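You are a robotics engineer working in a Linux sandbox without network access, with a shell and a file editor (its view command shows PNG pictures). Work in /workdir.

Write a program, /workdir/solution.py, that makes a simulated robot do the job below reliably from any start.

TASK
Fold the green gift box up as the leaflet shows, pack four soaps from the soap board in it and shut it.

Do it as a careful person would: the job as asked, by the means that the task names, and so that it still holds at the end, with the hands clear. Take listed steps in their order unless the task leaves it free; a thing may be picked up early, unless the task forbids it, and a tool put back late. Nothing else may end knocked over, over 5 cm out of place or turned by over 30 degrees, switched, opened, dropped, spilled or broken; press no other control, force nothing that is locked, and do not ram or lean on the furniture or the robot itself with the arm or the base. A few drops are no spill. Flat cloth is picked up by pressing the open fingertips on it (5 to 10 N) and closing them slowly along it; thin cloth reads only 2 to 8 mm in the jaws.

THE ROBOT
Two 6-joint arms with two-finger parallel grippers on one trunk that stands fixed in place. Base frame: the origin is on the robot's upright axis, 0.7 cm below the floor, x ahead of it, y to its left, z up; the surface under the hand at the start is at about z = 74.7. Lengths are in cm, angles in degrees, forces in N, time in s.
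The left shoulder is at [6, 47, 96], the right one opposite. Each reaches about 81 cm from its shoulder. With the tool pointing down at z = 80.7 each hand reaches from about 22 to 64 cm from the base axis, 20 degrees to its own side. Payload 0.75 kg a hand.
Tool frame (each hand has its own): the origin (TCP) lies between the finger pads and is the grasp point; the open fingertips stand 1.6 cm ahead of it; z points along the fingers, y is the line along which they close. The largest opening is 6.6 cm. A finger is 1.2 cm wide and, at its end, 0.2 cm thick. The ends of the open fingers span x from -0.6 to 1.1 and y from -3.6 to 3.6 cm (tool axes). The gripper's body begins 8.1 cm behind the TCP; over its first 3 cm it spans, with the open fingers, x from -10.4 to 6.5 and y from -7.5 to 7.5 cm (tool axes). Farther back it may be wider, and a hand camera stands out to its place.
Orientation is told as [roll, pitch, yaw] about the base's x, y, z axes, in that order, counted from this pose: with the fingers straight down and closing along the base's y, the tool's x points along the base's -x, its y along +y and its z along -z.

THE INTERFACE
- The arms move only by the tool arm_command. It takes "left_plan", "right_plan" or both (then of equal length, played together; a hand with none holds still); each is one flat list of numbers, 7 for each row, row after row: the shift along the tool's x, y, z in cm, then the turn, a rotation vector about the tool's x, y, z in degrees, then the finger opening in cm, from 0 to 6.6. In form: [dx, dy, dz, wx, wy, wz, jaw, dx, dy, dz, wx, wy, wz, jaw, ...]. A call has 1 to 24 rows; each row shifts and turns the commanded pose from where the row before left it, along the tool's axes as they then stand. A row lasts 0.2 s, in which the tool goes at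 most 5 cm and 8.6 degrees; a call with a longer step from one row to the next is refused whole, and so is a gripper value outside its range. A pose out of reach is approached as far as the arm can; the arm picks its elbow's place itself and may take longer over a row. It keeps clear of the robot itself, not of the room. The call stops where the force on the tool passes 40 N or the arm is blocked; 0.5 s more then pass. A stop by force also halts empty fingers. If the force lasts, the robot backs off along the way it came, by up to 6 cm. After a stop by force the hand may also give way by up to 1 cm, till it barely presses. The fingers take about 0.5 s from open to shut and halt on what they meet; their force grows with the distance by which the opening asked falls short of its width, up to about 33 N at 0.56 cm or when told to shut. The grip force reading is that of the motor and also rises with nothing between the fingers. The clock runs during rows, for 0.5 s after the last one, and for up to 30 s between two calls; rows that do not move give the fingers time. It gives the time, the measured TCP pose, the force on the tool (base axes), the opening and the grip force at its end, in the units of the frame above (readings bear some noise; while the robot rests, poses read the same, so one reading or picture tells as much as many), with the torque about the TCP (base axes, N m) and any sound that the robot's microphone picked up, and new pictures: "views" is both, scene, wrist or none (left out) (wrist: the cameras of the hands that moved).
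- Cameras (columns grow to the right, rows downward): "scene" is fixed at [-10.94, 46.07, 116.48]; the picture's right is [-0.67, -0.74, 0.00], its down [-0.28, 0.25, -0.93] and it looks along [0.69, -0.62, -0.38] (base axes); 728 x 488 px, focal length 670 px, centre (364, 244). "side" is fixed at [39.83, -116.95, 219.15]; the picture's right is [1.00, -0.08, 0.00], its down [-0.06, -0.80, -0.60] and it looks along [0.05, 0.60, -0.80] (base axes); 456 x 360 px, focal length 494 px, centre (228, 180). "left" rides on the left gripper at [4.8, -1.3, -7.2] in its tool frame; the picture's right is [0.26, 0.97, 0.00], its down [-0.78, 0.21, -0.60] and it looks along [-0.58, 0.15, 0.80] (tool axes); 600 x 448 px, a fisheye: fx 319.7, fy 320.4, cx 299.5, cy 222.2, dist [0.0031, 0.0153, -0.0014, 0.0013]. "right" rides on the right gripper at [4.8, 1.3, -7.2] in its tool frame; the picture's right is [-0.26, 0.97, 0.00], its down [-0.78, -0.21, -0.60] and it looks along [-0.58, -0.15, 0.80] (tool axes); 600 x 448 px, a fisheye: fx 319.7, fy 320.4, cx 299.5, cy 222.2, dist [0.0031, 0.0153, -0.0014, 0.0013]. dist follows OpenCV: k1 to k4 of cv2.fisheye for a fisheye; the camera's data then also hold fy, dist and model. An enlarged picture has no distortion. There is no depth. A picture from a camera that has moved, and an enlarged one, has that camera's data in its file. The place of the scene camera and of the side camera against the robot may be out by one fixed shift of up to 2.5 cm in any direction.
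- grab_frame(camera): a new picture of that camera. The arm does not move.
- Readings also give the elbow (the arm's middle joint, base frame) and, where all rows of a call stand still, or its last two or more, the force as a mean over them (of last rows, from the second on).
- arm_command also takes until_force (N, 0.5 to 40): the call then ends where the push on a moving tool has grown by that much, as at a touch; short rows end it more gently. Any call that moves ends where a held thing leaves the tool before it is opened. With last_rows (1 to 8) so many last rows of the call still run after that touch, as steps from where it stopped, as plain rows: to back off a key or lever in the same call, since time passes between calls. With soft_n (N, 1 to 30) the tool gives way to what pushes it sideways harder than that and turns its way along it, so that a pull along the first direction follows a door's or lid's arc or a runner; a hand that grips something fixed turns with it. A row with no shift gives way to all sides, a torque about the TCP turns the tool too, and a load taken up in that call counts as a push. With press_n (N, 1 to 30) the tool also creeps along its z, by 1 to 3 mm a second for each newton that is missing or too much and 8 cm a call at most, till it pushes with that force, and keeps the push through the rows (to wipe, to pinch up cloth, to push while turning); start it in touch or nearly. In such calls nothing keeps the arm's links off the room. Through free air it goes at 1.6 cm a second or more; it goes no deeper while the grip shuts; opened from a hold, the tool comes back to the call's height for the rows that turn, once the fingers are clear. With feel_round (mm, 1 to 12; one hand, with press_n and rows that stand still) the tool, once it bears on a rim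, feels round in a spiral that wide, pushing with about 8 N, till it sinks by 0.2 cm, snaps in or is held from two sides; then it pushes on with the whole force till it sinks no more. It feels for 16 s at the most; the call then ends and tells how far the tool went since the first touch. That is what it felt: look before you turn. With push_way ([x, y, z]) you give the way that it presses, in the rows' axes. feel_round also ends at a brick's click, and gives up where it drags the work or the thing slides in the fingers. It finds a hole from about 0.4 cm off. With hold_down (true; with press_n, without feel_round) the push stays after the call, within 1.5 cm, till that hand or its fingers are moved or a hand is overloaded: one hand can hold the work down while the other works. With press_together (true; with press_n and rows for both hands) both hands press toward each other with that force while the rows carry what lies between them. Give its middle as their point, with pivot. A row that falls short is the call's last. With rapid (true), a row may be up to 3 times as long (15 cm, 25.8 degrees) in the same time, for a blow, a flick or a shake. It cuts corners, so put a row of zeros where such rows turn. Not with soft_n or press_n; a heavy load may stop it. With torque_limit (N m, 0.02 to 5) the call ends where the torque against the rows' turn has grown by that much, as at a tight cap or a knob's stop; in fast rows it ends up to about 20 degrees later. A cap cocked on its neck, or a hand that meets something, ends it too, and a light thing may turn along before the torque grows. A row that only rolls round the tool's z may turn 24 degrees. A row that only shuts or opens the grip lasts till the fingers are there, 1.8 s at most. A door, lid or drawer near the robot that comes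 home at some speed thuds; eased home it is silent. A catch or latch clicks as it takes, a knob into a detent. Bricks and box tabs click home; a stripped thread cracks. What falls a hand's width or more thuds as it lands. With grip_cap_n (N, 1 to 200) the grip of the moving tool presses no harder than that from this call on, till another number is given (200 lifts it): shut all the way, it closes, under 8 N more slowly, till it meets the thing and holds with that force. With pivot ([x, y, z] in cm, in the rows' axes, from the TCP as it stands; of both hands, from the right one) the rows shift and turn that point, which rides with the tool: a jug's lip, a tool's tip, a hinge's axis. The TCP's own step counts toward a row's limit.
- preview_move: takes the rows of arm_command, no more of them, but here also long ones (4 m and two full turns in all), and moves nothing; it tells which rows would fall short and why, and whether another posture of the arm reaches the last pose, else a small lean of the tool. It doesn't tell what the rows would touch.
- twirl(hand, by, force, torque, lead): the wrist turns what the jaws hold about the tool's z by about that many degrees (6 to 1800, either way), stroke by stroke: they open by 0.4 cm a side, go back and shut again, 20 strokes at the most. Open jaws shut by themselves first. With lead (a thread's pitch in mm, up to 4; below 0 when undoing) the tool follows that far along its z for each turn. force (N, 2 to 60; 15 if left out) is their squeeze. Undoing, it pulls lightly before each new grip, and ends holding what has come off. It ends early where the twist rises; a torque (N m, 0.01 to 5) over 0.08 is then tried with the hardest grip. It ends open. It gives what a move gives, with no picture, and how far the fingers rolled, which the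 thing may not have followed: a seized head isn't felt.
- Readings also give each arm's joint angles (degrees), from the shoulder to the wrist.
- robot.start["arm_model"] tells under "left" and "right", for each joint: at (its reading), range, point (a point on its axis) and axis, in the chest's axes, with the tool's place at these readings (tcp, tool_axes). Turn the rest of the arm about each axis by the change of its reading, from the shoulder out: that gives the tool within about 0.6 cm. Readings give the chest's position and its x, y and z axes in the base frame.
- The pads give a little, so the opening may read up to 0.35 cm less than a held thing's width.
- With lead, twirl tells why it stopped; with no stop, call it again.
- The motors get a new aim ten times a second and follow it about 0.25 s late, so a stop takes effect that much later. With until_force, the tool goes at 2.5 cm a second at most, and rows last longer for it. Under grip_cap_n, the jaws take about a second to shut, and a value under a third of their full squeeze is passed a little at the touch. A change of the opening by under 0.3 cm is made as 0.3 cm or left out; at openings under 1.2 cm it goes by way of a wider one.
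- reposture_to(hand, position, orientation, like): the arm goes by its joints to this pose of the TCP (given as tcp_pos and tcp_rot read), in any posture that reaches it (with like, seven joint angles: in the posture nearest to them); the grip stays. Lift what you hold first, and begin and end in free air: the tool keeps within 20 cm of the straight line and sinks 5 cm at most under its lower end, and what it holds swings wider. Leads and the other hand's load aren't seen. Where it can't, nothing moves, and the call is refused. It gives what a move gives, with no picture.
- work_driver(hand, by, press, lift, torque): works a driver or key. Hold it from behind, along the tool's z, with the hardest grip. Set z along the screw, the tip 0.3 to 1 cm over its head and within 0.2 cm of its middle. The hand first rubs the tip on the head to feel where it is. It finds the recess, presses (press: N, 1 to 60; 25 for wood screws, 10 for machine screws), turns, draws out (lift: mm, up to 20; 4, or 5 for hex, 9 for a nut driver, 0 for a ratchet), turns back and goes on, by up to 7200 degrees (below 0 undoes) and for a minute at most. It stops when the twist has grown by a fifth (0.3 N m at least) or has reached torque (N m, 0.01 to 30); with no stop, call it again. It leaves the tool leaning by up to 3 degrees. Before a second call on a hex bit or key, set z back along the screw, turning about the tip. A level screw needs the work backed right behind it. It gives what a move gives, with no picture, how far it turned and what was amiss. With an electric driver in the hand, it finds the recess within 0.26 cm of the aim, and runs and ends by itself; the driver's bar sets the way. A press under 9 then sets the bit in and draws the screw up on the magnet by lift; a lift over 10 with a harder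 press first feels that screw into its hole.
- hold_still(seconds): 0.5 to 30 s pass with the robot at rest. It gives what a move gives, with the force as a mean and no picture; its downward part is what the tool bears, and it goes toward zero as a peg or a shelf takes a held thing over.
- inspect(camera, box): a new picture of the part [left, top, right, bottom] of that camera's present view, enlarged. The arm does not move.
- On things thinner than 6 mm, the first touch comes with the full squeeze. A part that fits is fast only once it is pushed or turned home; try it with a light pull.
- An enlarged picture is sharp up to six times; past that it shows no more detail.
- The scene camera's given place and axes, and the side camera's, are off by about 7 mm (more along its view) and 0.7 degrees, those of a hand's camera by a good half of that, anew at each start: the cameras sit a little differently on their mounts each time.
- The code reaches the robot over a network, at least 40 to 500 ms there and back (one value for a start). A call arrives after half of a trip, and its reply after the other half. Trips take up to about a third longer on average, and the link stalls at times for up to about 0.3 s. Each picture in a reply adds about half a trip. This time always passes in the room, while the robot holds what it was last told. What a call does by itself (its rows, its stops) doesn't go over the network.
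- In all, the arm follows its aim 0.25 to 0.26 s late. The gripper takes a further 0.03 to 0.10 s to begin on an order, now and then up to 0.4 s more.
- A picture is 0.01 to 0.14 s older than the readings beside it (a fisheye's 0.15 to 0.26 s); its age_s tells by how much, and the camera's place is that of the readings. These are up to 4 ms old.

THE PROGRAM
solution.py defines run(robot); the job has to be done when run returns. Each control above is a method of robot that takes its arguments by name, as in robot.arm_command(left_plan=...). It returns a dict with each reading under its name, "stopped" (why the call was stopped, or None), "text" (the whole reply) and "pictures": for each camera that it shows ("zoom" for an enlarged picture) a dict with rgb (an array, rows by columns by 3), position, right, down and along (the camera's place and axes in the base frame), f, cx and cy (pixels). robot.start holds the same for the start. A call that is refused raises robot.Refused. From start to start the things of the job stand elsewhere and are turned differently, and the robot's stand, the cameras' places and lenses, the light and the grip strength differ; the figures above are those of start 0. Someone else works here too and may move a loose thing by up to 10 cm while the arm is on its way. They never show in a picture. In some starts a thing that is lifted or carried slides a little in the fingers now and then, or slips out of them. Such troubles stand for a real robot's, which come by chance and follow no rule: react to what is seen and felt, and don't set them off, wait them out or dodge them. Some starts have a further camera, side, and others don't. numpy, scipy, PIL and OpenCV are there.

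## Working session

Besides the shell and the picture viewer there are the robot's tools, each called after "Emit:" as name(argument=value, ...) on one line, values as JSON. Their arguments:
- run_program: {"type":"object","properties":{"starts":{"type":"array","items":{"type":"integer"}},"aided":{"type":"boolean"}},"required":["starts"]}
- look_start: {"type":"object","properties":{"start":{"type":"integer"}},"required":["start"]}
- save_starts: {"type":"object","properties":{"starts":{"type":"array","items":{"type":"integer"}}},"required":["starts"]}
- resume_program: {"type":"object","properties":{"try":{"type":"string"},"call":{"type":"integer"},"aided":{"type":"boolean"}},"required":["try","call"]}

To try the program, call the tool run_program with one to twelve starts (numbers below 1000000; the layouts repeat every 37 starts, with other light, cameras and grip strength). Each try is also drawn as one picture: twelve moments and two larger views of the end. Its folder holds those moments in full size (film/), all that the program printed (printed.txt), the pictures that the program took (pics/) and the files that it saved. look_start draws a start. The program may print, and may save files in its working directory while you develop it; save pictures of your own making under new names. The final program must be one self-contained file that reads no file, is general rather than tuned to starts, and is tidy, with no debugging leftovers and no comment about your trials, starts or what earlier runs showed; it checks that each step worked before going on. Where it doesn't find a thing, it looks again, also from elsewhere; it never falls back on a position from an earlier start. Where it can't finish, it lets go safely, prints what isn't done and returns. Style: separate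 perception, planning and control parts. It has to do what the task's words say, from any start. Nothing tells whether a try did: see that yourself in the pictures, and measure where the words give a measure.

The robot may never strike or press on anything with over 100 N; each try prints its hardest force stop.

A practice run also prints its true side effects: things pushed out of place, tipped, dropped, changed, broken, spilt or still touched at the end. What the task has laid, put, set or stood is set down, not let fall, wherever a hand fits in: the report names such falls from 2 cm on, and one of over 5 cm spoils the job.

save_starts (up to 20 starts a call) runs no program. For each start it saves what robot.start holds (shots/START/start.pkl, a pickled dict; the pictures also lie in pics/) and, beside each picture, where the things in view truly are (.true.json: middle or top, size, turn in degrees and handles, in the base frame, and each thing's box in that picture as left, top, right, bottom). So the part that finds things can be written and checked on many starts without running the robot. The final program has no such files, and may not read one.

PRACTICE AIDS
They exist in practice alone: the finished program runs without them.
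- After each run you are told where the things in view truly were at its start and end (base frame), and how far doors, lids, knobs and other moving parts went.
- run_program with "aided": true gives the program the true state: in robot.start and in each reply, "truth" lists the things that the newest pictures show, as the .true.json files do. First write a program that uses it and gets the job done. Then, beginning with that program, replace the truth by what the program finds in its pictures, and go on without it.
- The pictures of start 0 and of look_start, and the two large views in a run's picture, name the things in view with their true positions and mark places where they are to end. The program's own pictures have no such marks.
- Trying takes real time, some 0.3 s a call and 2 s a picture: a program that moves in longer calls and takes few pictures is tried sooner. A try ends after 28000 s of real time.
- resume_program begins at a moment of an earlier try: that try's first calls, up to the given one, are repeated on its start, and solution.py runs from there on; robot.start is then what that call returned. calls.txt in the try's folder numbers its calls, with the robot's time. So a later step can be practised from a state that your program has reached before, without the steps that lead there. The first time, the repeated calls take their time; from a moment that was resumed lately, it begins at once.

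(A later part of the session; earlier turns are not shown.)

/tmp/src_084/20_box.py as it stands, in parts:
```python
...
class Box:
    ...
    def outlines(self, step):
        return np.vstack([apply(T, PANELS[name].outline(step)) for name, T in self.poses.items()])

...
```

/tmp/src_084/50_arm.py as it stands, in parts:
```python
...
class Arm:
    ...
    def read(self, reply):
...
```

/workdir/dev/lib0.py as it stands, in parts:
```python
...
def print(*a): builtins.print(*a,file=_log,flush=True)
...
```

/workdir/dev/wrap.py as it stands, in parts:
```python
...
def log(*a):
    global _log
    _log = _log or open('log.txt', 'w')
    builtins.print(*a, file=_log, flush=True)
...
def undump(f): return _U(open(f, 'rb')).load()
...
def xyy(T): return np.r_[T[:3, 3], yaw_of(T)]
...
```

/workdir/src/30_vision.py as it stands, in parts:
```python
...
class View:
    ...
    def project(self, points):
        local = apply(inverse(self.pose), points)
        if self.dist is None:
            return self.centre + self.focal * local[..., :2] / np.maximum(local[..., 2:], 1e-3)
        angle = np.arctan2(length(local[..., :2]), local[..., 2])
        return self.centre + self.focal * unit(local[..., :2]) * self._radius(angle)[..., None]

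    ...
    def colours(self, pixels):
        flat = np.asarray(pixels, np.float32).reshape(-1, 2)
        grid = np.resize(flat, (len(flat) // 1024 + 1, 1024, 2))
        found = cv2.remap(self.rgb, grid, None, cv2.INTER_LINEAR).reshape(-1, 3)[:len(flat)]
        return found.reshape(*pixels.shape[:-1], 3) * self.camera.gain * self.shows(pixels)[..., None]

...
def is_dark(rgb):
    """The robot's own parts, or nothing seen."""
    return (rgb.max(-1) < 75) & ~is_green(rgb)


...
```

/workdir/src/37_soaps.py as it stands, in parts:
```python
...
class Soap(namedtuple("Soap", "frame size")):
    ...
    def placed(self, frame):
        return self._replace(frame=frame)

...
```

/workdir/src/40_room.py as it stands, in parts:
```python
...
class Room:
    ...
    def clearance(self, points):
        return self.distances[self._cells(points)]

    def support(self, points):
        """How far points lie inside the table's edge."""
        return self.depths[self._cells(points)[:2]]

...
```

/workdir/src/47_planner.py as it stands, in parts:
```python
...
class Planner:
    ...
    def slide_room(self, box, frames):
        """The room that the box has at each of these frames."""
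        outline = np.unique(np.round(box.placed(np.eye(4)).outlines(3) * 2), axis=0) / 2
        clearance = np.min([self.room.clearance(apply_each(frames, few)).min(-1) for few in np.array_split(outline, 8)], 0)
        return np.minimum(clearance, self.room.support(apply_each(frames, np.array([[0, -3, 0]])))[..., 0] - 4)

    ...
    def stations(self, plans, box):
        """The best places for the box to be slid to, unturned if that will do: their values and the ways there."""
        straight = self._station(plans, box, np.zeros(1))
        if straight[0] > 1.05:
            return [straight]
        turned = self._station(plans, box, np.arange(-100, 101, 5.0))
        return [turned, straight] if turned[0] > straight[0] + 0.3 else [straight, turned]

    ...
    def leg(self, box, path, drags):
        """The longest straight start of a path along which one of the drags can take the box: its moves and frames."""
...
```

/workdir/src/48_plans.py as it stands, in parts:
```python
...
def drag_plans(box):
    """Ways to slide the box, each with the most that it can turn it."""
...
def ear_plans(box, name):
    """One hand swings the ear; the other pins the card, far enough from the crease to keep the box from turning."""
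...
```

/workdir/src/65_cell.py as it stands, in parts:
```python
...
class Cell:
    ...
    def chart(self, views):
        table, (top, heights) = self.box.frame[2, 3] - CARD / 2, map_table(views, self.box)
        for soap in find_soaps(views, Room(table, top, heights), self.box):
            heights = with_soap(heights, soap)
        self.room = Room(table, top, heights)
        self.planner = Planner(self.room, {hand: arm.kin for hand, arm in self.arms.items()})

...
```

View /workdir/pics/m.png

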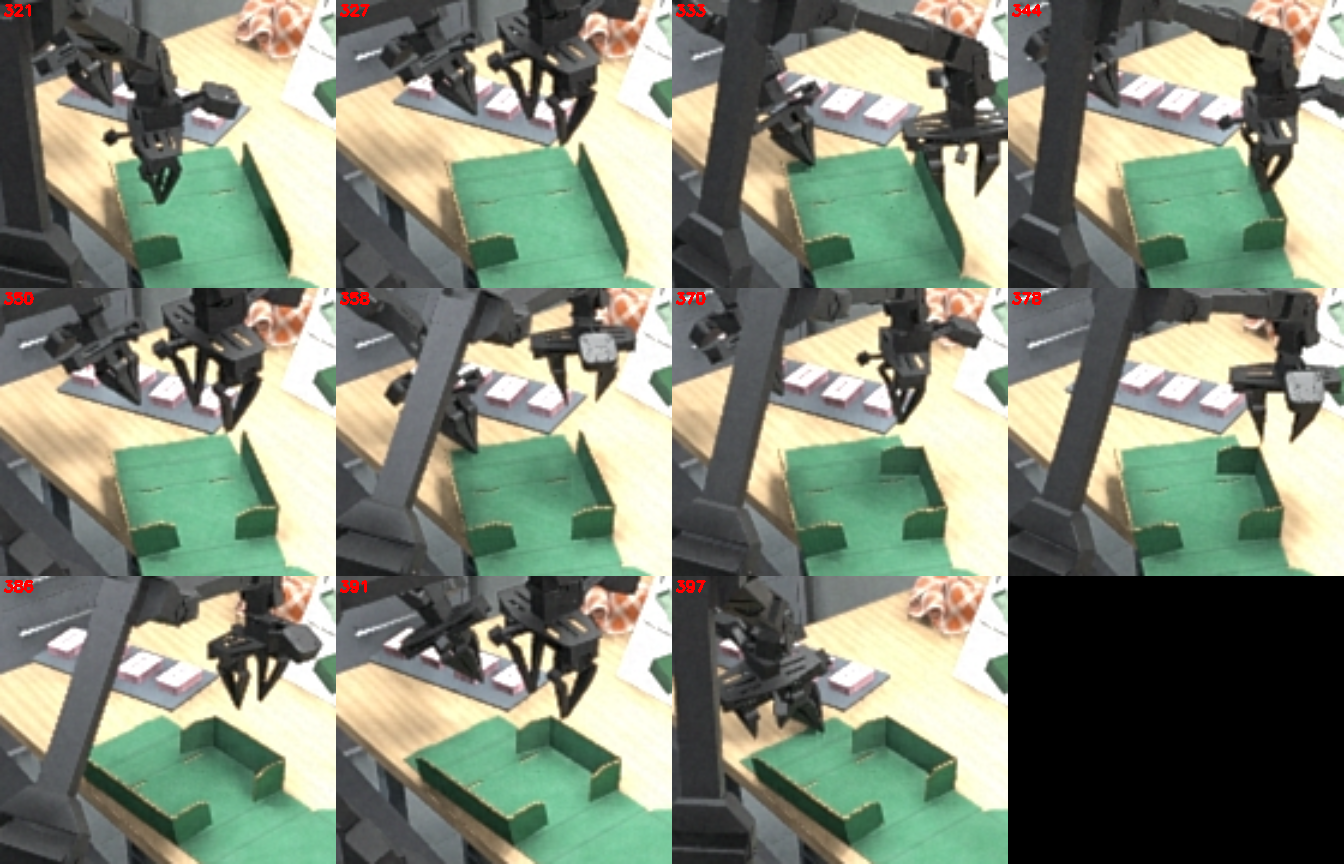

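```bash
cd /workdir && cat src/65_cell.py; cat dev/load.py; cat dev/plan1.py
```

```text
# ======================================================================================
# Control: looking, getting about and bringing the box within reach
# ======================================================================================

class GiveUp(Exception):
    """The job cannot be finished."""


class Failed(GiveUp):
    """A step has been tried and has not worked."""


class Moved(Upset):
    """The box has been found elsewhere than the plan had it."""


OVERHEAD = 106
OVERVIEWS = [(32, 40, 30), (32, 30, 0), (30, 28, -70), (34, 12, -20), (28, 12, 80)]
WORK_AREA = np.array(list(product(range(20, 65, 2), range(-45, 46, 2), (75,))))


def overhead(hand, x=30, y=46, yaw=0):
    s = OUTWARD[hand]
    return Way(pose(turn(EZ * s * yaw) @ DOWN, (x, s * y, OVERHEAD)), WIDE)


class Cell:
    """The robot, with what it knows of the table and the box."""

    def __init__(self, robot):
        self.driver = Driver(robot)
        self.arms = self.driver.arms
        self.box = self.room = self.planner = None
        self.unsure, self.fast = {}, ()
        self.engaged = []

    def fixed_views(self):
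        return [self.driver.view(name) for name in self.driver.cameras if name not in HANDS]

    def view_from(self, hand, ways):
        self.driver.move(hand, ways, 4, touching=False)
        return self.driver.view(hand)

    def overview(self):
        """Views of the whole table: from both hands high above it, and from each fixed camera when the arms hide least."""
        views, fixed = [], []
        for hand in HANDS:
            views += [self.view_from(hand, [overhead(hand, *place)]) for place in OVERVIEWS]
            fixed.append(self.fixed_views())
            self.driver.move(hand, [overhead(hand)], 4, touching=False)
        return views + [min(same, key=lambda view: is_dark(view.colours(view.project(WORK_AREA))).sum())
                        for same in zip(self.fixed_views(), *fixed)]

    def views_of(self, targets, *wishes):
        """Views of some points from all round, by both hands."""
        views = []
        for hand in HANDS:
            for T in self.planner.vantages(hand, self.driver.cameras[hand].mount, self.card(), targets, *wishes):
                views.append(self.view_from(hand, self.route(hand, Way(T, WIDE))))
            self.park(hand)
        return views

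    def chart(self, views):
        table, (top, heights) = self.box.frame[2, 3] - CARD / 2, map_table(views, self.box)
        for soap in find_soaps(views, Room(table, top, heights), self.box):
            heights = with_soap(heights, soap)
        self.room = Room(table, top, heights)
        self.planner = Planner(self.room, {hand: arm.kin for hand, arm in self.arms.items()})

    def survey(self):
        """Find the blank, calibrate cameras and arms on it and map the table."""
        for hand in sorted(HANDS, key=lambda hand: -abs(self.arms[hand].pose[1, 3])):
            x, y, _ = self.arms[hand].pose[:3, 3]
            self.driver.move(hand, [overhead(hand, min(x, 34), y * OUTWARD[hand]), overhead(hand)], 4, touching=False)
        views = self.views = self.overview()
        self.box = find_blank(views, (45, 0, 74.5), 45)
        if self.box is None:
            raise Upset("no blank in sight")
        self.chart(views)
        views += self.views_of(apply(self.box.frame, list(product((-8, 0, 8), (-24, -12, 0, 12), (0,)))), (15, 33), 9, 10)
        views += self.fixed_views()
        blank = find_blank(views, self.box.frame[:3, 3], 12)
        if blank is None or sum(disagrees(view, blank) for view in views) > 1:
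            raise Upset("the blank has been moved")
        self.box = blank
        self.chart(views)
        for camera in self.driver.cameras.values():
            camera.settle()

    def card(self):
        """Points wherever there may be card."""
        guesses = [{c: low + (high - low) * t for c, (low, high) in self.unsure.items()} for t in np.linspace(0, 1, 9)]
        return np.vstack([self.box.surface(1.5), *[self.box.folded(folds).surface(2.5) for folds in guesses if folds]])

    def route(self, hand, goal):
        other = self.arms[other_hand(hand)]
        things = np.vstack([self.card(), hand_skin(other.way), thickened(other.kin.skeleton(other.joints), 5)])
        return self.planner.route(hand, self.arms[hand].way, goal, things)

    def travel(self, hand, goal):
        self.driver.move(hand, self.route(hand, goal), 4, touching=False)

    def park(self, hand):
        if hand not in self.engaged and separation(self.arms[hand].pose, overhead(hand).pose)[0] > 3:
            self.travel(hand, overhead(hand))

    def expect(self, crease, likely, low, high):
        """Note the angles at which a crease may be found at the next look."""
        self.box = self.box.folded({crease: likely})
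        self.unsure[crease] = low, high

    def look(self, *hands, more=()):
        """Find the box again, by the fixed cameras and those of these hands."""
        box = track_box([*more, *self.fixed_views(), *map(self.driver.view, hands)], self.box, self.unsure, self.fast)
        if box is None:
            raise Upset("the box is not as expected")
        self.box, self.unsure = box, {}

    def look_again(self, hand):
        """Make sure that the box still lies where the plan has it."""
        before = self.box.frame
        self.look(hand)
        if np.dot(separation(before, self.box.frame), [1, 0.25]) > 2.5:
            raise Moved

    def look_pinned(self, hand):
        """Read the creases of a box that the other hand holds in its place; the arms may hide most of it."""
        frame = self.box.frame
        with suppress(Upset):
            self.look(hand)
        self.box, self.unsure = self.box.placed(frame), {}

    def look_around(self):
        self.look(more=self.views_of(self.box.surface(6), (24, 36), 20, 3))

    def look_for_soaps(self):
        self.let_go()
        views = self.overview() + self.views_of(apply(self.box.frame, [EZ]), (22, 30), 16, 2, 0.93)
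        self.look(more=views[-2:])
        return find_soaps(views, self.room, self.box)

    def see_soap(self, hand, soap, most):
        """A soap as a hand's camera finds it from close above, no farther than this from where it was."""
        seen, evidence = fit_soap(soap_votes_beside([self.driver.view(hand)], self.box), soap)
        if evidence < 0.21 or np.dot(separation(seen.frame, soap.frame), [1, 0.1]) > most:
            raise Upset("a soap is not where it should be")
        return seen

    def let_go(self):
        while self.engaged:
            self.driver.back_off(self.engaged.pop())
        for hand in sorted(HANDS, key=lambda hand: -self.arms[hand].pose[2, 3]):
            with suppress(Upset):
                self.park(hand)

    def recover(self):
        """Let go of everything and find the box anew."""
        for attempt in range(4):
            self.let_go()
            if attempt:
                self.unsure = {**{c: (max(0, a - 45), a + 30) for c, a in self.box.folds.items() if a > 4}, **self.unsure}
            with suppress(Upset):
                return self.look_around()
        raise GiveUp("the box cannot be made out")

    def phases(self, move):
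        return placed_phases(self.box.frame, move.stroke(self.box.placed(np.eye(4)), **move.choice))

    def begin(self, move, pinned=False):
        """Bring a hand to a stroke's start, look again from there unless the box is pinned, and give the stroke's phases."""
        self.park(other_hand(move.hand))
        self.travel(move.hand, self.phases(move)[0].ways[0])
        if not pinned:
            self.look_again(move.hand)
        self.engaged.append(move.hand)
        return self.phases(move)

    def finish(self, hand, phases):
        """Play the last phases of a stroke."""
        self.driver.play(hand, phases)
        self.engaged.remove(hand)

    def prepare(self, plans):
        """The moves of the best of the plans; the box is first slid to where one of them fits."""
        for attempt in range(7):
            value, moves = self.planner.choose(plans, self.box.frame)
            if value > 1 - attempt / 7:
                return moves
            if not any(best > value + 0.3 and len(path) > 1 and self.slide(path)
                       for best, path in self.planner.stations(plans, self.box)):
                break
        value, moves = self.planner.choose(plans, self.box.frame)
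        if value <= 0:
            raise GiveUp("the hands have no room")
        return moves

    def slide(self, path):
        """Slide the box along the start of a path, if the hands can."""
        moves, frames = self.planner.leg(self.box, path, drag_plans(self.box))
        if not moves:
            return False
        endings = {}
        for move in moves:
            phases = self.begin(move)
            self.driver.play(move.hand, phases[:2])
            endings[move.hand] = phases[2:]
        motions = [frame @ inverse(frames[0]) for frame in frames]
        self.driver.follow({hand: dragging(self.arms[hand].way, motions) for hand in endings}, 0.8)
        self.box = self.box.placed(motions[-1] @ self.box.frame)
        for hand, phases in endings.items():
            self.finish(hand, placed_phases(motions[-1], phases))
        self.look(*endings)
        return True


import glob,pickle,json,sys,time
for f in sorted(glob.glob('/workdir/src/*.py')): exec(compile(open(f).read(),f,'exec'))
exec(open("/workdir/dev/wrap.py").read())
np.set_printoptions(precision=2,suppress=True,linewidth=200)
def draw(view,box,col=(255,0,255),S=1):
    im=np.ascontiguousarray(cv2.resize(view.rgb.astype('u1'),None,fx=S,fy=S)[...,::-1])
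    for n,T in box.poses.items():
        P=apply(T,np.c_[RIMS[n][0],np.zeros(len(RIMS[n][0]))]+[0,0,np.sign((view.pose[:3,3]-T[:3,3])@T[:3,2])*.15])
        for q in view.project(P[~box.hides(P,view.pose[:3,3])]):
            if abs(q).max()<2000: cv2.circle(im,tuple(np.round((q+.5)*S-.5).astype(int).tolist()),1,col,-1)
    return im
def sheet(ims,cols,w=500,out='/workdir/pics/m.png'):
    ims=[cv2.resize(i,(w,w*3//4),interpolation=cv2.INTER_AREA) for i in ims]
    while len(ims)%cols: ims.append(0*ims[0])
    cv2.imwrite(out,np.vstack([np.hstack(ims[i:i+cols]) for i in range(0,len(ims),cols)]))
exec(open('/workdir/dev/load.py').read())
def stages(c):
    J=Job.__new__(Job);J.cell=c
    for n in J.handiest_first([('side',1),('side',-1)],bend_plans,172):
        for a in (17,37,82): yield f'side{n[1]}>{a}',lambda b:bend_plans(b,n,172),{n:a}
    for n in J.handiest_first(list(product(["ear"], (-1, 1), (-1, 1))), ear_plans): yield short(n),lambda b:ear_plans(b,n),{n:86}
    for a in (17,32): yield 'inner',lambda b:bend_plans(b,'inner',72),{'inner':a}
    yield 'front',front_plans,LOCKED
    for a in (17,37,60): yield f'flap>{a}',lambda b:bend_plans(b,'flap',114),{'flap':a}
    for s in (1,-1):
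        for a in (18,39,88,95): yield f'wing{s}>{a}',lambda b:bend_plans(b,('wing',s),176),{('wing',s):a}
    yield 'raise',raise_plans,{'back':14}
    yield 'back',back_plans,{'back':45,'lid':2}
    if 'lid_plans' in globals():
        yield 'slots',packing_plans,{}
        yield 'lid',lid_plans,{}
def sim(c):
    P=c.planner;b=b0=c.box;print(' start',xyy(b.frame)[[0,1,3]].round())
    for name,plans,after in stages(c):
        t0=time.time();pl=plans(b);o=[]
        for attempt in range(7):
            v,m=P.choose(pl,b.frame)
            if v>1-attempt/7: break
            S=[x for x in P.stations(pl,b) if x[0]>v+.3 and len(x[1])>1]
            if not S: o.append('best');break
            for best,path in S:
                mv,fr=P.leg(b,path,drag_plans(b))
                if mv: break
            if not mv: o.append(f'NOLEG{xyy(path[-1]).round()}');break
            b=b.placed(fr[-1]);o.append('+'.join(x.hand[0]+x.stroke.__name__[-3:] for x in mv)+str(xyy(b.frame)[[0,1,3]].round().astype(int)))
        if o or v<1 or '-v' in sys.argv: print('  ',name,'%.1f'%v,*o,'%.0fs'%(time.time()-t0),*([(x.hand[0],[y for k,y in x.choice.items() if k not in('states','name','top','force')]) for x in m] if '-v' in sys.argv else []),flush=True)
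        if name=='slots':
            S=sort_soaps(find_soaps(c.views,c.room,b0),b,set())[1];t0=time.time()
            for k,(s,sl) in enumerate(zip(S,SLOTS)): print('    soap',xyy(s.frame).round(),*[(x.hand[0],xyy(x.place)[[0,1,3]].round().astype(int).tolist(),x.choice['lean']) for x in P.carries(s,sl,b,S[k+1:],[x.frame for x in S[:k]])],'%.0fs'%(time.time()-t0))
        c.box=b=b.folded(after)
if __name__=='__main__':
    for n in sys.argv[1:]:
        if n[0]!='-': c,F,truth=undump(sorted(glob.glob(f'runs/*_start{n}/cell.pkl'))[-1]);print(n,end='');c.chart(c.views);sim(c)
```

```bash
cd /workdir && cat src/48_plans.py; sed -n 1,129p src/20_box.py
```

```text
# ======================================================================================
# Planning: the ways in which each step can be done
# ======================================================================================

RAISED = {"front": 83, "top": 10, "inner": 55}
ROLLED = {"front": 88, "top": 12, "inner": 102}
SPRUNG = {"front": 52, "top": 32, "inner": 72}
LOCKED = {"front": 90, "top": 90, "inner": 90, **{c: 89 for s in (1, -1) for c in (("side", s), ("ear", s, 1))}}
HALF_SHUT = {"back": 89, "lid": 61}
SHUT = dict.fromkeys(CREASES, 90)
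SLOTS = [(u, v) for v in (-3.3, 2.5) for u in (4.1, -4.1)]


def pinning(hand, box, points, force, later=(), leans=(15, 32, 50)):
    headings = [OUTWARD[hand] * heading for heading in (100, 70, 130, 40, 160)]
    return Part(hand, pin, box, later, point=[(*point, 0)[:3] for point in points], force=force, lean=list(leans),
                heading=headings, spin=[180, 90, 270, 0])


def drag_plans(box):
    """Ways to slide the box, each with the most that it can turn it."""
    walls = [name for name in (("side", 1), ("side", -1), "front") if box.folds[name] > 70]
    if walls:
        for hand in HANDS:
            yield Plan(Part(hand, drag_wall, box, name=walls, along=[0, -3, 3], flip=FLIPS, lean=[0, -20, 20, -40, 40]),
                       supported=False), 180
    yield Plan(pinning("right", box, [(0, -3), (4, 0), (-4, -4)], 8), supported=False), 3
    if box.folds["inner"] < 5:
        yield Plan(pinning("left", box, [(0, 17)], 8), pinning("right", box, [(0, -3), (0, -20)], 8), supported=False), 180


def bend_plans(box, name, top):
    along = [0, -3, 3] if name[0] == "side" else [0]
    return [Plan(Part(hand, lift, box, name=name, top=top, flip=FLIPS, lean=[0, -12, 12, -25, 25], along=along))
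            for hand in HANDS]


def ear_plans(box, name):
    """One hand swings the ear; the other pins the card, far enough from the crease to keep the box from turning."""
    _, s, t = name
    spots = {"left": [(-5 * s, 17), (-5 * s, 11), (5 * s, 17)], "right": [(-4 * s, -20), (-5 * s, -11), (4 * s, -20)]}
    return [Plan(pinning(hand, box, spots[hand][:2 if t == OUTWARD[hand] else 3], 12, [{name: 80}, {name: 150}]),
                 Part(other_hand(hand), swing_ear, box, name=name, flip=FLIPS, lean=[0, -15, 15, -30, 30]))
            for hand in spots]


def front_plans(box):
    rolled, locked = box.folded(ROLLED), box.folded(LOCKED)
    return [Plan(pinning("right", box, [(-4 * s, -4)], 22, leans=(5, 15, 28)),
                 Part("left", roll_front, box, None, u=-6.5 * s, flip=FLIPS, ease=[0, 15, 30]),
                 Part("right", squeeze_front, rolled, u=6.5 * s, flip=FLIPS, lean=[0, 12, 24]),
                 Part("left", press_ridge, locked, u=-6 * s, flip=FLIPS, lean=[50, 58], force=22))
            for s in (1, -1)]


def raise_plans(box):
    return [Plan(pinning("left", box, [(-4, 0), (4, 0)], 20, [{"back": 56}], (10, 20, 30)),
                 Part("right", raise_back, box, s=[1, -1], flip=FLIPS, lean=[0, -12, 12, 24]))]


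def back_plans(box):
    states = ((25, 2), (40, 4), (55, 6), (70, 8), (89, 10), (70, 6), (48, 2))
    return [Plan(pinning("left", box, [(-4, 0), (4, 0)], 20, [{"back": 89, "lid": 10}], (20, 30, 40)),
                 Part("right", push_lid, box, None, states=states, spin=[0, 90, 180, 270]))]


def packing_plans(box):
    """The right hand has to reach every slot, and both hands a spot before the box at which soaps can change hands."""
    slots = [Part("right", set_down, box, None, slot=slot, flip=FLIPS, lean=[0, -12, 12]) for slot in SLOTS]
    return [Plan(*slots, *[Part(hand, set_down, box, slot=(u, 16), flip=FLIPS, lean=[0, -12, 12]) for hand in HANDS],
                 together=False, bare=(u, 16, 0)) for u in (-12, -6, 0, 8)]


def sort_soaps(soaps, box, served):
    """The slots that are still to be filled, and the soaps for them, the nearest first.

    Only a soap in a slot that has been served counts as packed.
    """
    def fills(soap, slot):
        corners = apply(inverse(box.frame), soap.corners())
        inside = (np.abs(corners[:, :2] - [0, -0.6]) < [8.7, 7.4]).all()
        return inside and (np.abs(corners[:, :2] - slot) < SOAP[:2] / 2 + [2, 1.2]).all()

    loose = [soap for soap in soaps if not any(fills(soap, slot) for slot in served)]
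    return ([slot for slot in SLOTS if slot not in served or not any(fills(soap, slot) for soap in soaps)],
            sorted(loose, key=lambda soap: separation(soap.frame, box.frame)[0]))


def lid_pressing(box):
    return pinning("left", box.folded(SHUT), [(0, 5.5, WALL)], 2, leans=(30, 45))


def lid_plans(box):
    states = (60, 4), (75, 8), (89, 12), (89, 28), (89, 44), (89, 58), (89, 40), (70, 30), (50, 25)
    later = [{"back": 89, "lid": lid} for lid in (30, 45, 62)]
    return [Plan(Part("left", press_ridge, box, later, u=[0, -4, 4], flip=FLIPS, lean=[50, 58], force=16),
                 Part("right", push_lid, box, None, states=states, spin=[0, 90, 180, 270]),
                 Part("right", cup_lid, box.folded({"back": 45, "lid": 24}), None, flip=FLIPS),
                 Part("left", curl_flap, box.folded(HALF_SHUT), None, flip=FLIPS, lean=[0, 8, 15]),
                 Part("left", tuck_flap, box.folded(HALF_SHUT), None, flip=FLIPS, lean=[0, 10, -10]),
                 lid_pressing(box))]


def closing_plans(box):
    return [Plan(lid_pressing(box))]


# ======================================================================================
# The gift box: panels and creases, as they lie in the flat blank
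# ======================================================================================
# The box's frame is in the middle of its floor: x runs along the front wall, y towards it.

CARD = 0.3
SIDE_X, EAR_Y, FRONT_Y, WALL = 9.65, 7.82, 8.15, 5.52
INNER_Y, WING_X, FLAP_Y = 14.33, 9.15, -29.0
SOAP = np.array([6.8, 4.4, 2.0])


class Panel:
    """A convex piece of card, hinged to its parent. Its cut edge is an open polyline."""

    def __init__(self, name, parent, pivot, outward, corners, cuts=None):
        self.name, self.parent = name, parent
        self.pivot, self.outward = np.r_[pivot, 0.0], np.r_[outward, 0.0]
        self.axis = np.cross(self.outward, EZ)
        self.corners = np.array(corners, float)
        self.middle = self.corners.mean(0)
        self.normals = self._normals(self.corners, np.roll(self.corners, -1, 0))
        self.bounds = (self.normals * self.corners).sum(1)
        self.cuts = [np.array(c, float) for c in ([corners] if cuts is None else cuts)]

    def _normals(self, starts, ends):
        normals = unit(ends - starts)[:, ::-1] * [1, -1]
        return normals * np.sign(((starts - self.middle) * normals).sum())

    def outside(self, points):
        """How far points of the panel's plane lie outside its outline."""
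        return (points[..., :2] @ self.normals.T - self.bounds).max(-1)

    def rim(self, step):
        """Points along the cut edges and the crease, with their outward directions."""
        points, normals = [], []
        for line in self.cuts + ([self.corners[[-1, 0]]] if self.parent else []):
            for a, b, normal in zip(line, line[1:], self._normals(line[:-1], line[1:])):
                count = int(length(b - a) / step - 0.5)
                points += list(np.linspace(a, b, count + 2)[1:-1])
                normals += [normal] * count
        return np.reshape(points, (-1, 2)), np.reshape(normals, (-1, 2))

    def outline(self, step):
        """Points all round the panel."""
        sides = zip(self.corners, np.roll(self.corners, -1, 0))
        points = np.vstack([np.linspace(a, b, int(length(b - a) / step) + 1, endpoint=False) for a, b in sides])
        return np.c_[points, np.zeros(len(points))]

    def surface(self, step):
        """Points spread over the panel."""
        low, high = self.corners.min(0) + 0.25, self.corners.max(0) - 0.25
        axes = [np.linspace(a, b, int((b - a) / step + 1.7)) for a, b in zip(low, high)]
        points = np.stack(np.meshgrid(*axes, [0.0]), -1).reshape(-1, 3)
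        return points[self.outside(points) < 0.1]


def make_panels():
    def strip(name, parent, y0, y1, half):
        corners = [(half, y0), (half, y1), (-half, y1), (-half, y0)]
        return Panel(name, parent, (0, y0), (0, np.sign(y1 - y0)), corners, [corners[:2], corners[2:]])

    def mirrored(half):
        return half + [(-x, y) for x, y in half[::-1]]

    top = FRONT_Y + WALL
    inner = [(9.36, INNER_Y), (9.08, 19.68)]
    tabs = [(6.95, 19.68), (6.95, 19.98), (3.8, 19.98), (3.8, 19.68)]
    panels = [
        Panel("floor", None, (0, 0), (0, 1), mirrored([(SIDE_X, -FRONT_Y), (SIDE_X, FRONT_Y)]), []),
        strip("front", "floor", FRONT_Y, top, 9.8),
        strip("top", "front", top, INNER_Y, 9.4),
        Panel("inner", "top", (0, INNER_Y), (0, 1), mirrored(inner), [mirrored(inner + tabs)]),
        strip("back", "floor", -FRONT_Y, -top, 9.6),
        Panel("lid", "back", (0, -top), (0, -1), mirrored([(WING_X, -top), (WING_X, FLAP_Y)]), []),
        Panel("flap", "lid", (0, FLAP_Y), (0, -1), mirrored([(8.62, FLAP_Y), (7.48, -33.5)]))]
    side = np.array([(SIDE_X, -7.85), (15.11, -7.85), (15.11, 7.85), (SIDE_X, 7.85)])
    ear = np.array([(9.97, EAR_Y), (9.97, 13.82), (13.91, 13.82), (14.92, 11.82), (14.92, EAR_Y)])
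    wing = np.array([(WING_X, -14.3), (9.9, -14.42), (10.9, -14.95), (11.86, -16.0), (12.88, -17.6),
                     (13.79, -19.45), (13.79, -26.4), (WING_X, -28.2)])
    for s in (-1, 1):
        panels.append(Panel(("side", s), "floor", (s * SIDE_X, 0), (s, 0), side * [s, 1]))
        panels.append(Panel(("wing", s), "lid", (s * WING_X, -22.9), (s, 0), wing * [s, 1]))
        panels += [Panel(("ear", s, t), ("side", s), (s * 12.45, t * EAR_Y), (0, t), ear * [s, t]) for t in (-1, 1)]
    return {p.name: p for p in panels}


PANELS = make_panels()
CREASES = [name for name in PANELS if name != "floor"]


def lineage(name):
    """The creases between the floor and a panel."""
    return [] if name == "floor" else [name] + lineage(PANELS[name].parent)


class Box:
    """Where the box is and how far each crease is folded."""

    def __init__(self, frame, folds=None):
        self.frame = frame
        self.folds = {**dict.fromkeys(CREASES, 0.0), **(folds or {})}
        self.poses = {"floor": frame}
        for name in CREASES:
            p = PANELS[name]
            self.poses[name] = self.poses[p.parent] @ about(p.pivot, p.axis * self.folds[name])

    def folded(self, folds):
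        return Box(self.frame, {**self.folds, **folds})

    def placed(self, frame):
        return Box(frame, self.folds)

    def surface(self, step):
        return np.vstack([apply(T, PANELS[name].surface(step)) for name, T in self.poses.items()])

    def outlines(self, step):
        return np.vstack([apply(T, PANELS[name].outline(step)) for name, T in self.poses.items()])

    def hides(self, points, eye):
        """Which points the card hides from an eye."""
        hidden = np.zeros(len(points), bool)
        for name, T in self.poses.items():
            local, viewer = apply(inverse(T), points), apply(inverse(T), eye)
            share = local[:, 2] / (local[:, 2] - viewer[2] + 1e-9)
            crossing = local + share[:, None] * (viewer - local)
            hidden |= (share > 0) & (share < 1) & (PANELS[name].outside(crossing) < 0.15)
        return hidden
```

```bash
cd /workdir && cat > dev/x.py <<'P'
exec(open('/workdir/dev/load.py').read())
import os
print([f for f in sorted(os.listdir('runs/102_start109')) if f.startswith('st')][:40])
c0,F,truth=undump('runs/102_start109/cell.pkl')
c,F,t=undump('runs/102_start109/st0345.pkl')
P=c.planner;b=c.box;R=c.room
pl=ear_plans(b,('ear',-1,1))
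S=P.stations(pl,b);best,path=S[0]
print(best,[xyy(f)[[0,1,3]].round().tolist() for f in path])
print(P.slide_room(b,np.array(path)))
mv,fr=P.leg(b,path,drag_plans(b));print(P.slide_room(b,fr))
Sx=10
x,y=np.meshgrid(np.arange(75,15,-1/Sx),np.arange(35,-45,-1/Sx),indexing='ij');G=np.stack([x,y,0*x+R.table],-1)
C=np.array([v.colours(v.project(G)) for v in c0.views]);C[is_dark(C)]=np.nan
import warnings;warnings.simplefilter('ignore');im=np.ascontiguousarray(np.nan_to_num(np.nanmedian(C,0)).clip(0,255).astype('u1')[...,::-1])
for m,col in ((R.support(G)>0,(255,255,0)),(R.clearance(G)<0,(0,255,255))):
    cv2.drawContours(im,cv2.findContours(m.astype('u1'),cv2.RETR_LIST,cv2.CHAIN_APPROX_NONE)[0],-1,col,1)
for f in fr[::3]:
    for p in b.placed(f).outlines(.5): cv2.circle(im,(int((35-p[1])*Sx),int((75-p[0])*Sx)),1,(0,0,255),-1)
cv2.imwrite('pics/m.png',im)
P
timeout 300 python3 dev/x.py
```

```text
['st0058.pkl', 'st0073.pkl', 'st0088.pkl', 'st0103.pkl', 'st0119.pkl', 'st0148.pkl', 'st0164.pkl', 'st0182.pkl', 'st0197.pkl', 'st0212.pkl', 'st0227.pkl', 'st0242.pkl', 'st0257.pkl', 'st0296.pkl', 'st0319.pkl', 'st0345.pkl', 'st0382.pkl', 'st0406.pkl', 'st0422.pkl', 'st0437.pkl', 'st0452.pkl', 'st0526.pkl', 'st0542.pkl', 'st0557.pkl', 'st0572.pkl', 'st0586.pkl', 'st0601.pkl', 'st0616.pkl', 'st0632.pkl', 'st0647.pkl', 'st0675.pkl', 'st0690.pkl', 'st0707.pkl', 'st0758.pkl', 'st0777.pkl', 'st0795.pkl', 'st0844.pkl', 'st1038.pkl', 'st1107.pkl']Traceback (most recent call last):
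  File "/workdir/dev/x.py", line 6, in <module>
    P=c.planner;b=c.box;R=c.room
      ^^^^^^^^^
AttributeError: 'Job' object has no attribute 'planner'
```

View /workdir/pics/m.png

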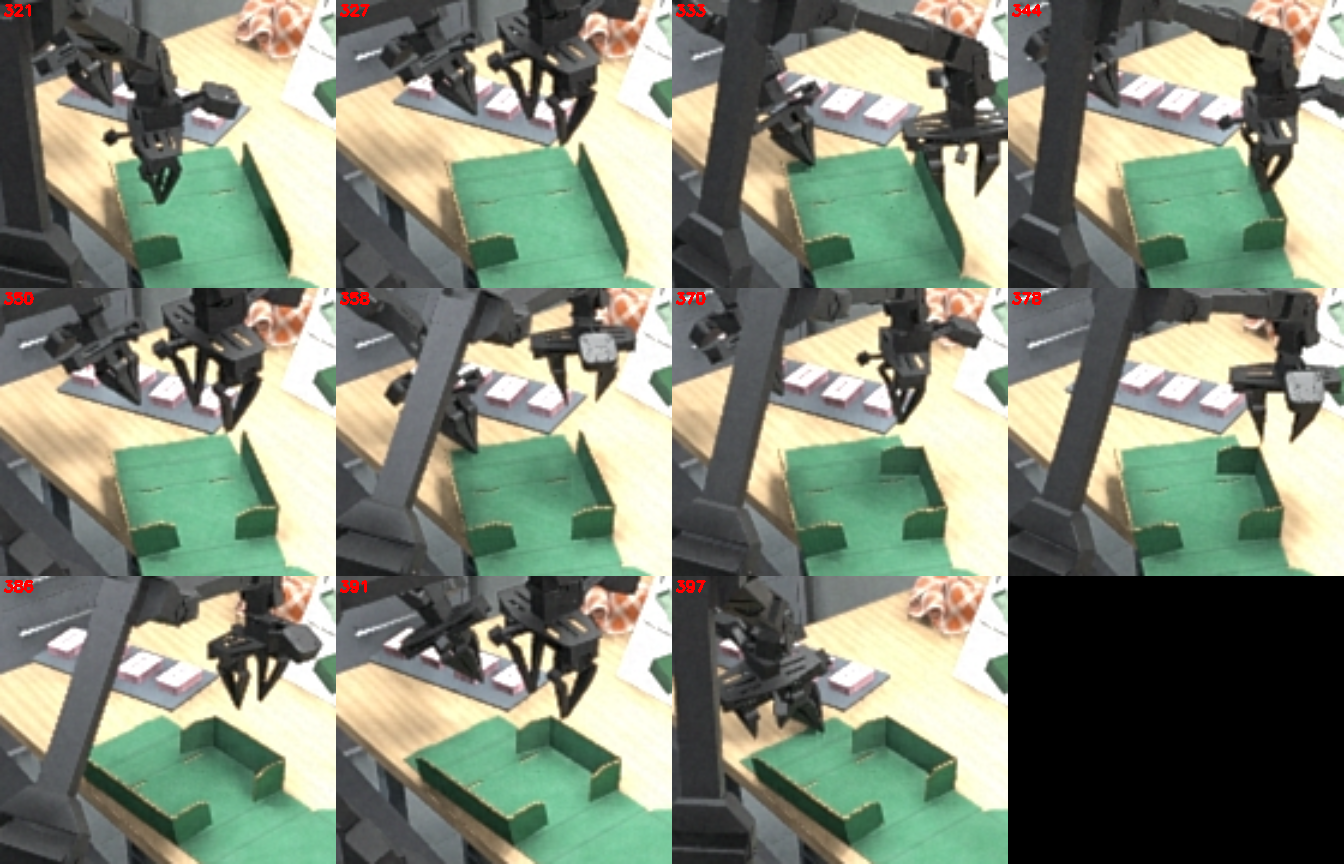

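```bash
cd /workdir && sed -i "s/^P=c.planner/c=c.cell;P=c.planner/" dev/x.py && timeout 300 python3 dev/x.py; grep -n "def dragging" -A16 src/45_strokes.py; grep -n "def drag_wall" -A14 src/45_strokes.py
```

```text
['st0058.pkl', 'st0073.pkl', 'st0088.pkl', 'st0103.pkl', 'st0119.pkl', 'st0148.pkl', 'st0164.pkl', 'st0182.pkl', 'st0197.pkl', 'st0212.pkl', 'st0227.pkl', 'st0242.pkl', 'st0257.pkl', 'st0296.pkl', 'st0319.pkl', 'st0345.pkl', 'st0382.pkl', 'st0406.pkl', 'st0422.pkl', 'st0437.pkl', 'st0452.pkl', 'st0526.pkl', 'st0542.pkl', 'st0557.pkl', 'st0572.pkl', 'st0586.pkl', 'st0601.pkl', 'st0616.pkl', 'st0632.pkl', 'st0647.pkl', 'st0675.pkl', 'st0690.pkl', 'st0707.pkl', 'st0758.pkl', 'st0777.pkl', 'st0795.pkl', 'st0844.pkl', 'st1038.pkl', 'st1107.pkl']
257:def dragging(hold, motions):
258-    """Waypoints that take a hold along these motions, pulling against the friction that its own push makes."""
259-    ways = [moved(motion, hold) for motion in motions]
260-    if not hold.wrench.any():
261-        return [raised(way, 0.25) for way in ways] + ways[-1:]
262-    pull = unit(ways[-1].pose[:3, 3] - hold.pose[:3, 3]) * -0.35 * hold.wrench[2]
263-    return [pushing(way, pull) for way in ways + ways[-1:]] + ways[-1:] * 2
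264-
265-
266-def drag_wall(box, name, along, flip, lean):
267-    """Take a standing wall by its faces."""
268-    panel, T = PANELS[name], box.poses[name]
269-    R = T[:3, :3] @ turn(EZ * lean) @ turn(panel.axis * -90) @ upright(flip * panel.outward)
270-    held = touch(R, apply(T, panel.pivot + panel.axis * along + panel.outward * 3.3))
271-    loose = held._replace(jaw=4)
272-    return [Phase([withdrawn(loose, 8), loose], touching=False),
273-            Phase([held], grip=12),
266:def drag_wall(box, name, along, flip, lean):
267-    """Take a standing wall by its faces."""
268-    panel, T = PANELS[name], box.poses[name]
269-    R = T[:3, :3] @ turn(EZ * lean) @ turn(panel.axis * -90) @ upright(flip * panel.outward)
270-    held = touch(R, apply(T, panel.pivot + panel.axis * along + panel.outward * 3.3))
271-    loose = held._replace(jaw=4)
272-    return [Phase([withdrawn(loose, 8), loose], touching=False),
273-            Phase([held], grip=12),
274-            Phase([loose]),
275-            Phase([withdrawn(loose, 8)], touching=False)]
276-
277-Traceback (most recent call last):
  File "/workdir/dev/x.py", line 8, in <module>
    S=P.stations(pl,b);best,path=S[0]
      ^^^^^^^^^^
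AttributeError: 'NoneType' object has no attribute 'stations'
```

View /workdir/pics/m.png

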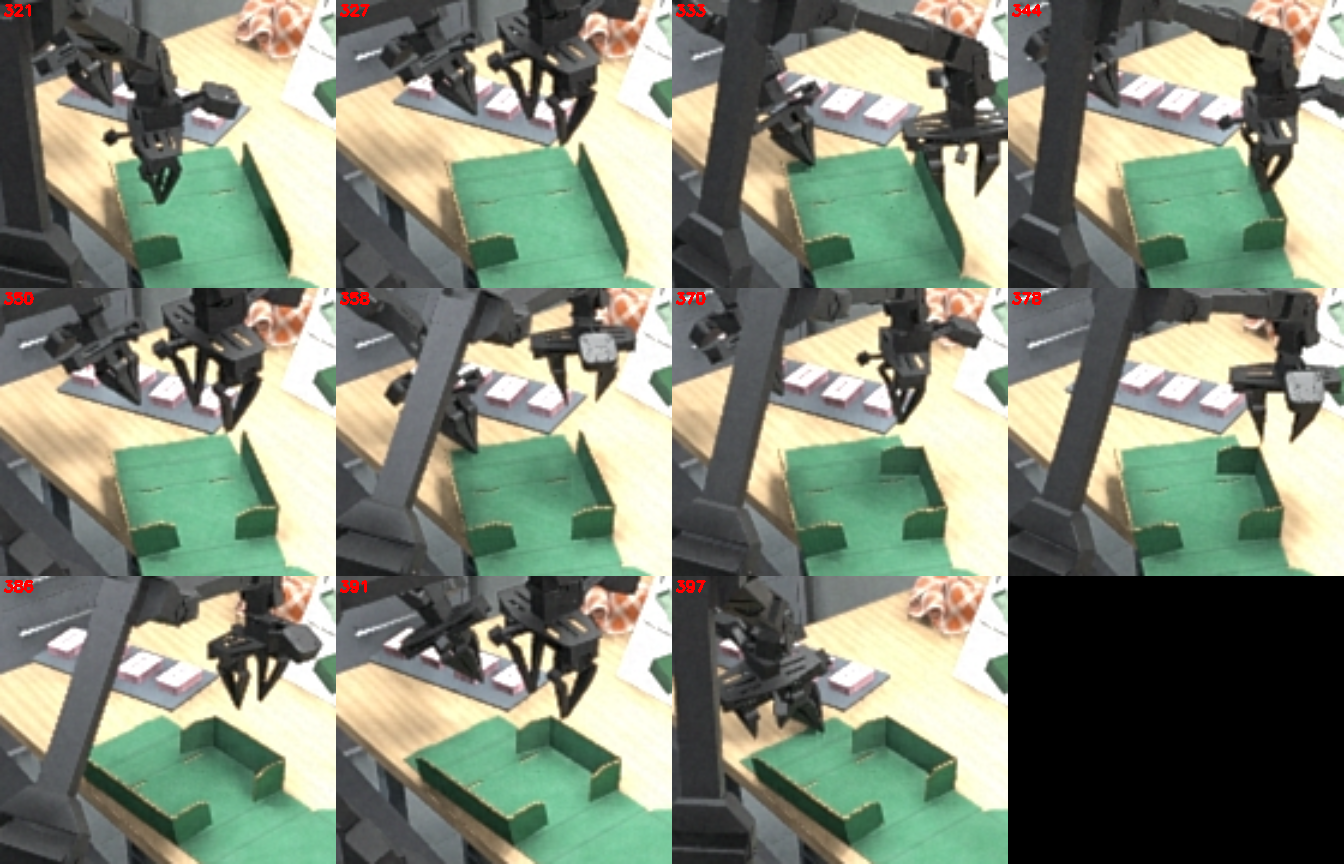

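```bash
cd /workdir && sed -i "s/^c=c.cell;P=c.planner;b=c.box;R=c.room/c0.chart(c0.views);P=c0.planner;b=c.cell.box;R=c0.room/; /os.listdir/d" dev/x.py && rm pics/m.png; timeout 300 python3 dev/x.py
```

```text
1.4762009863651178 [[39.0, -24.0, -22.0], [41.0, -26.0, -17.0], [41.0, -26.0, -12.0], [41.0, -26.0, -7.0], [41.0, -26.0, -2.0], [41.0, -24.0, 3.0], [41.0, -22.0, 8.0], [41.0, -20.0, 13.0], [42.0, -18.0, 18.0]]
[-0.5   3.11  2.66  2.33  3.62  2.66  2.66  3.62  2.66]
[-0.5   0.5   0.5   0.91  1.5   0.91  1.74  1.74  1.5   2.5   2.33  2.33  2.66]
```

View /workdir/pics/m.png

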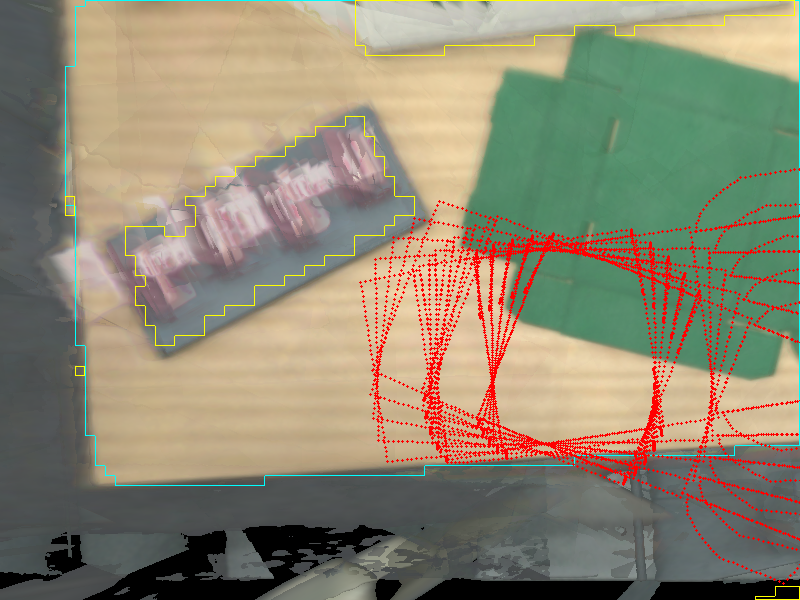

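```bash
cd /workdir && cat > dev/x2.py <<'P'
exec(open('/workdir/dev/load.py').read())
import re
c0,F,truth=undump('runs/102_start109/cell.pkl')
c,F,t=undump('runs/102_start109/st0345.pkl')
c0.chart(c0.views);P=c0.planner;b=c.cell.box;R=c0.room
o=b.outlines(3);cl=R.clearance(o);k=np.argsort(cl)[:5];print(o[k],cl[k])
rows=[]
for f in sorted(glob.glob('runs/09[56]_*/log.txt')+glob.glob('runs/102_*/log.txt')+glob.glob('runs/087_*/log.txt')):
    L=open(f).read().split('\n')
    for i,l in enumerate(L):
        if l.startswith('SLIDE'):
            a,b=[np.array(x.split(),float) for x in re.findall(r'\[([^\]]+)\]',l)]
            kind=L[i+1].split()[3];n=0;two=False
            for m in L[i+2:]:
                if m.startswith('BEGIN'): two=True
                if m.startswith('LOOK'):
                    n+=1
                    if n==2+two: e=np.array(re.findall(r'\[([^\]]+)\]',m)[0].split(),float);rows.append((kind+'2'*two,f.split('/')[1],b[3]-a[3],np.hypot(*(b-a)[:2]),e[2]-b[3],np.hypot(*(e[:2]-b[:2]))));break
                if m.startswith(('RECOVER','SLIDE','PREPARE')): break
for kind in ('drag_wall','pin','pin2'):
    r=np.array([x[2:] for x in rows if x[0]==kind]);print(kind,len(r))
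    s=r[abs(r[:,0])<1]
    if len(s): print(' straight',len(s),'yaw err pct',np.percentile(abs(s[:,2]),[50,90,100]),'pos err',np.percentile(s[:,3],[50,90,100]))
    s=r[abs(r[:,0])>=1];print(s[np.argsort(abs(s[:,0]))].round().astype(int).tolist())
P
timeout 300 python3 dev/x2.py
```

```text
[[ 16.7  -43.39  73.75]
 [ 52.47  -7.96  73.75]
 [ 17.55 -41.23  73.75]
 [ 54.88  -8.91  73.75]
 [ 18.53 -45.08  73.75]] [0.5  2.33 2.33 2.5  2.5 ]Traceback (most recent call last):
  File "/workdir/dev/x2.py", line 13, in <module>
    kind=L[i+1].split()[3];n=0;two=False
         ~~~~~~~~~~~~~~^^^
IndexError: list index out of range
```

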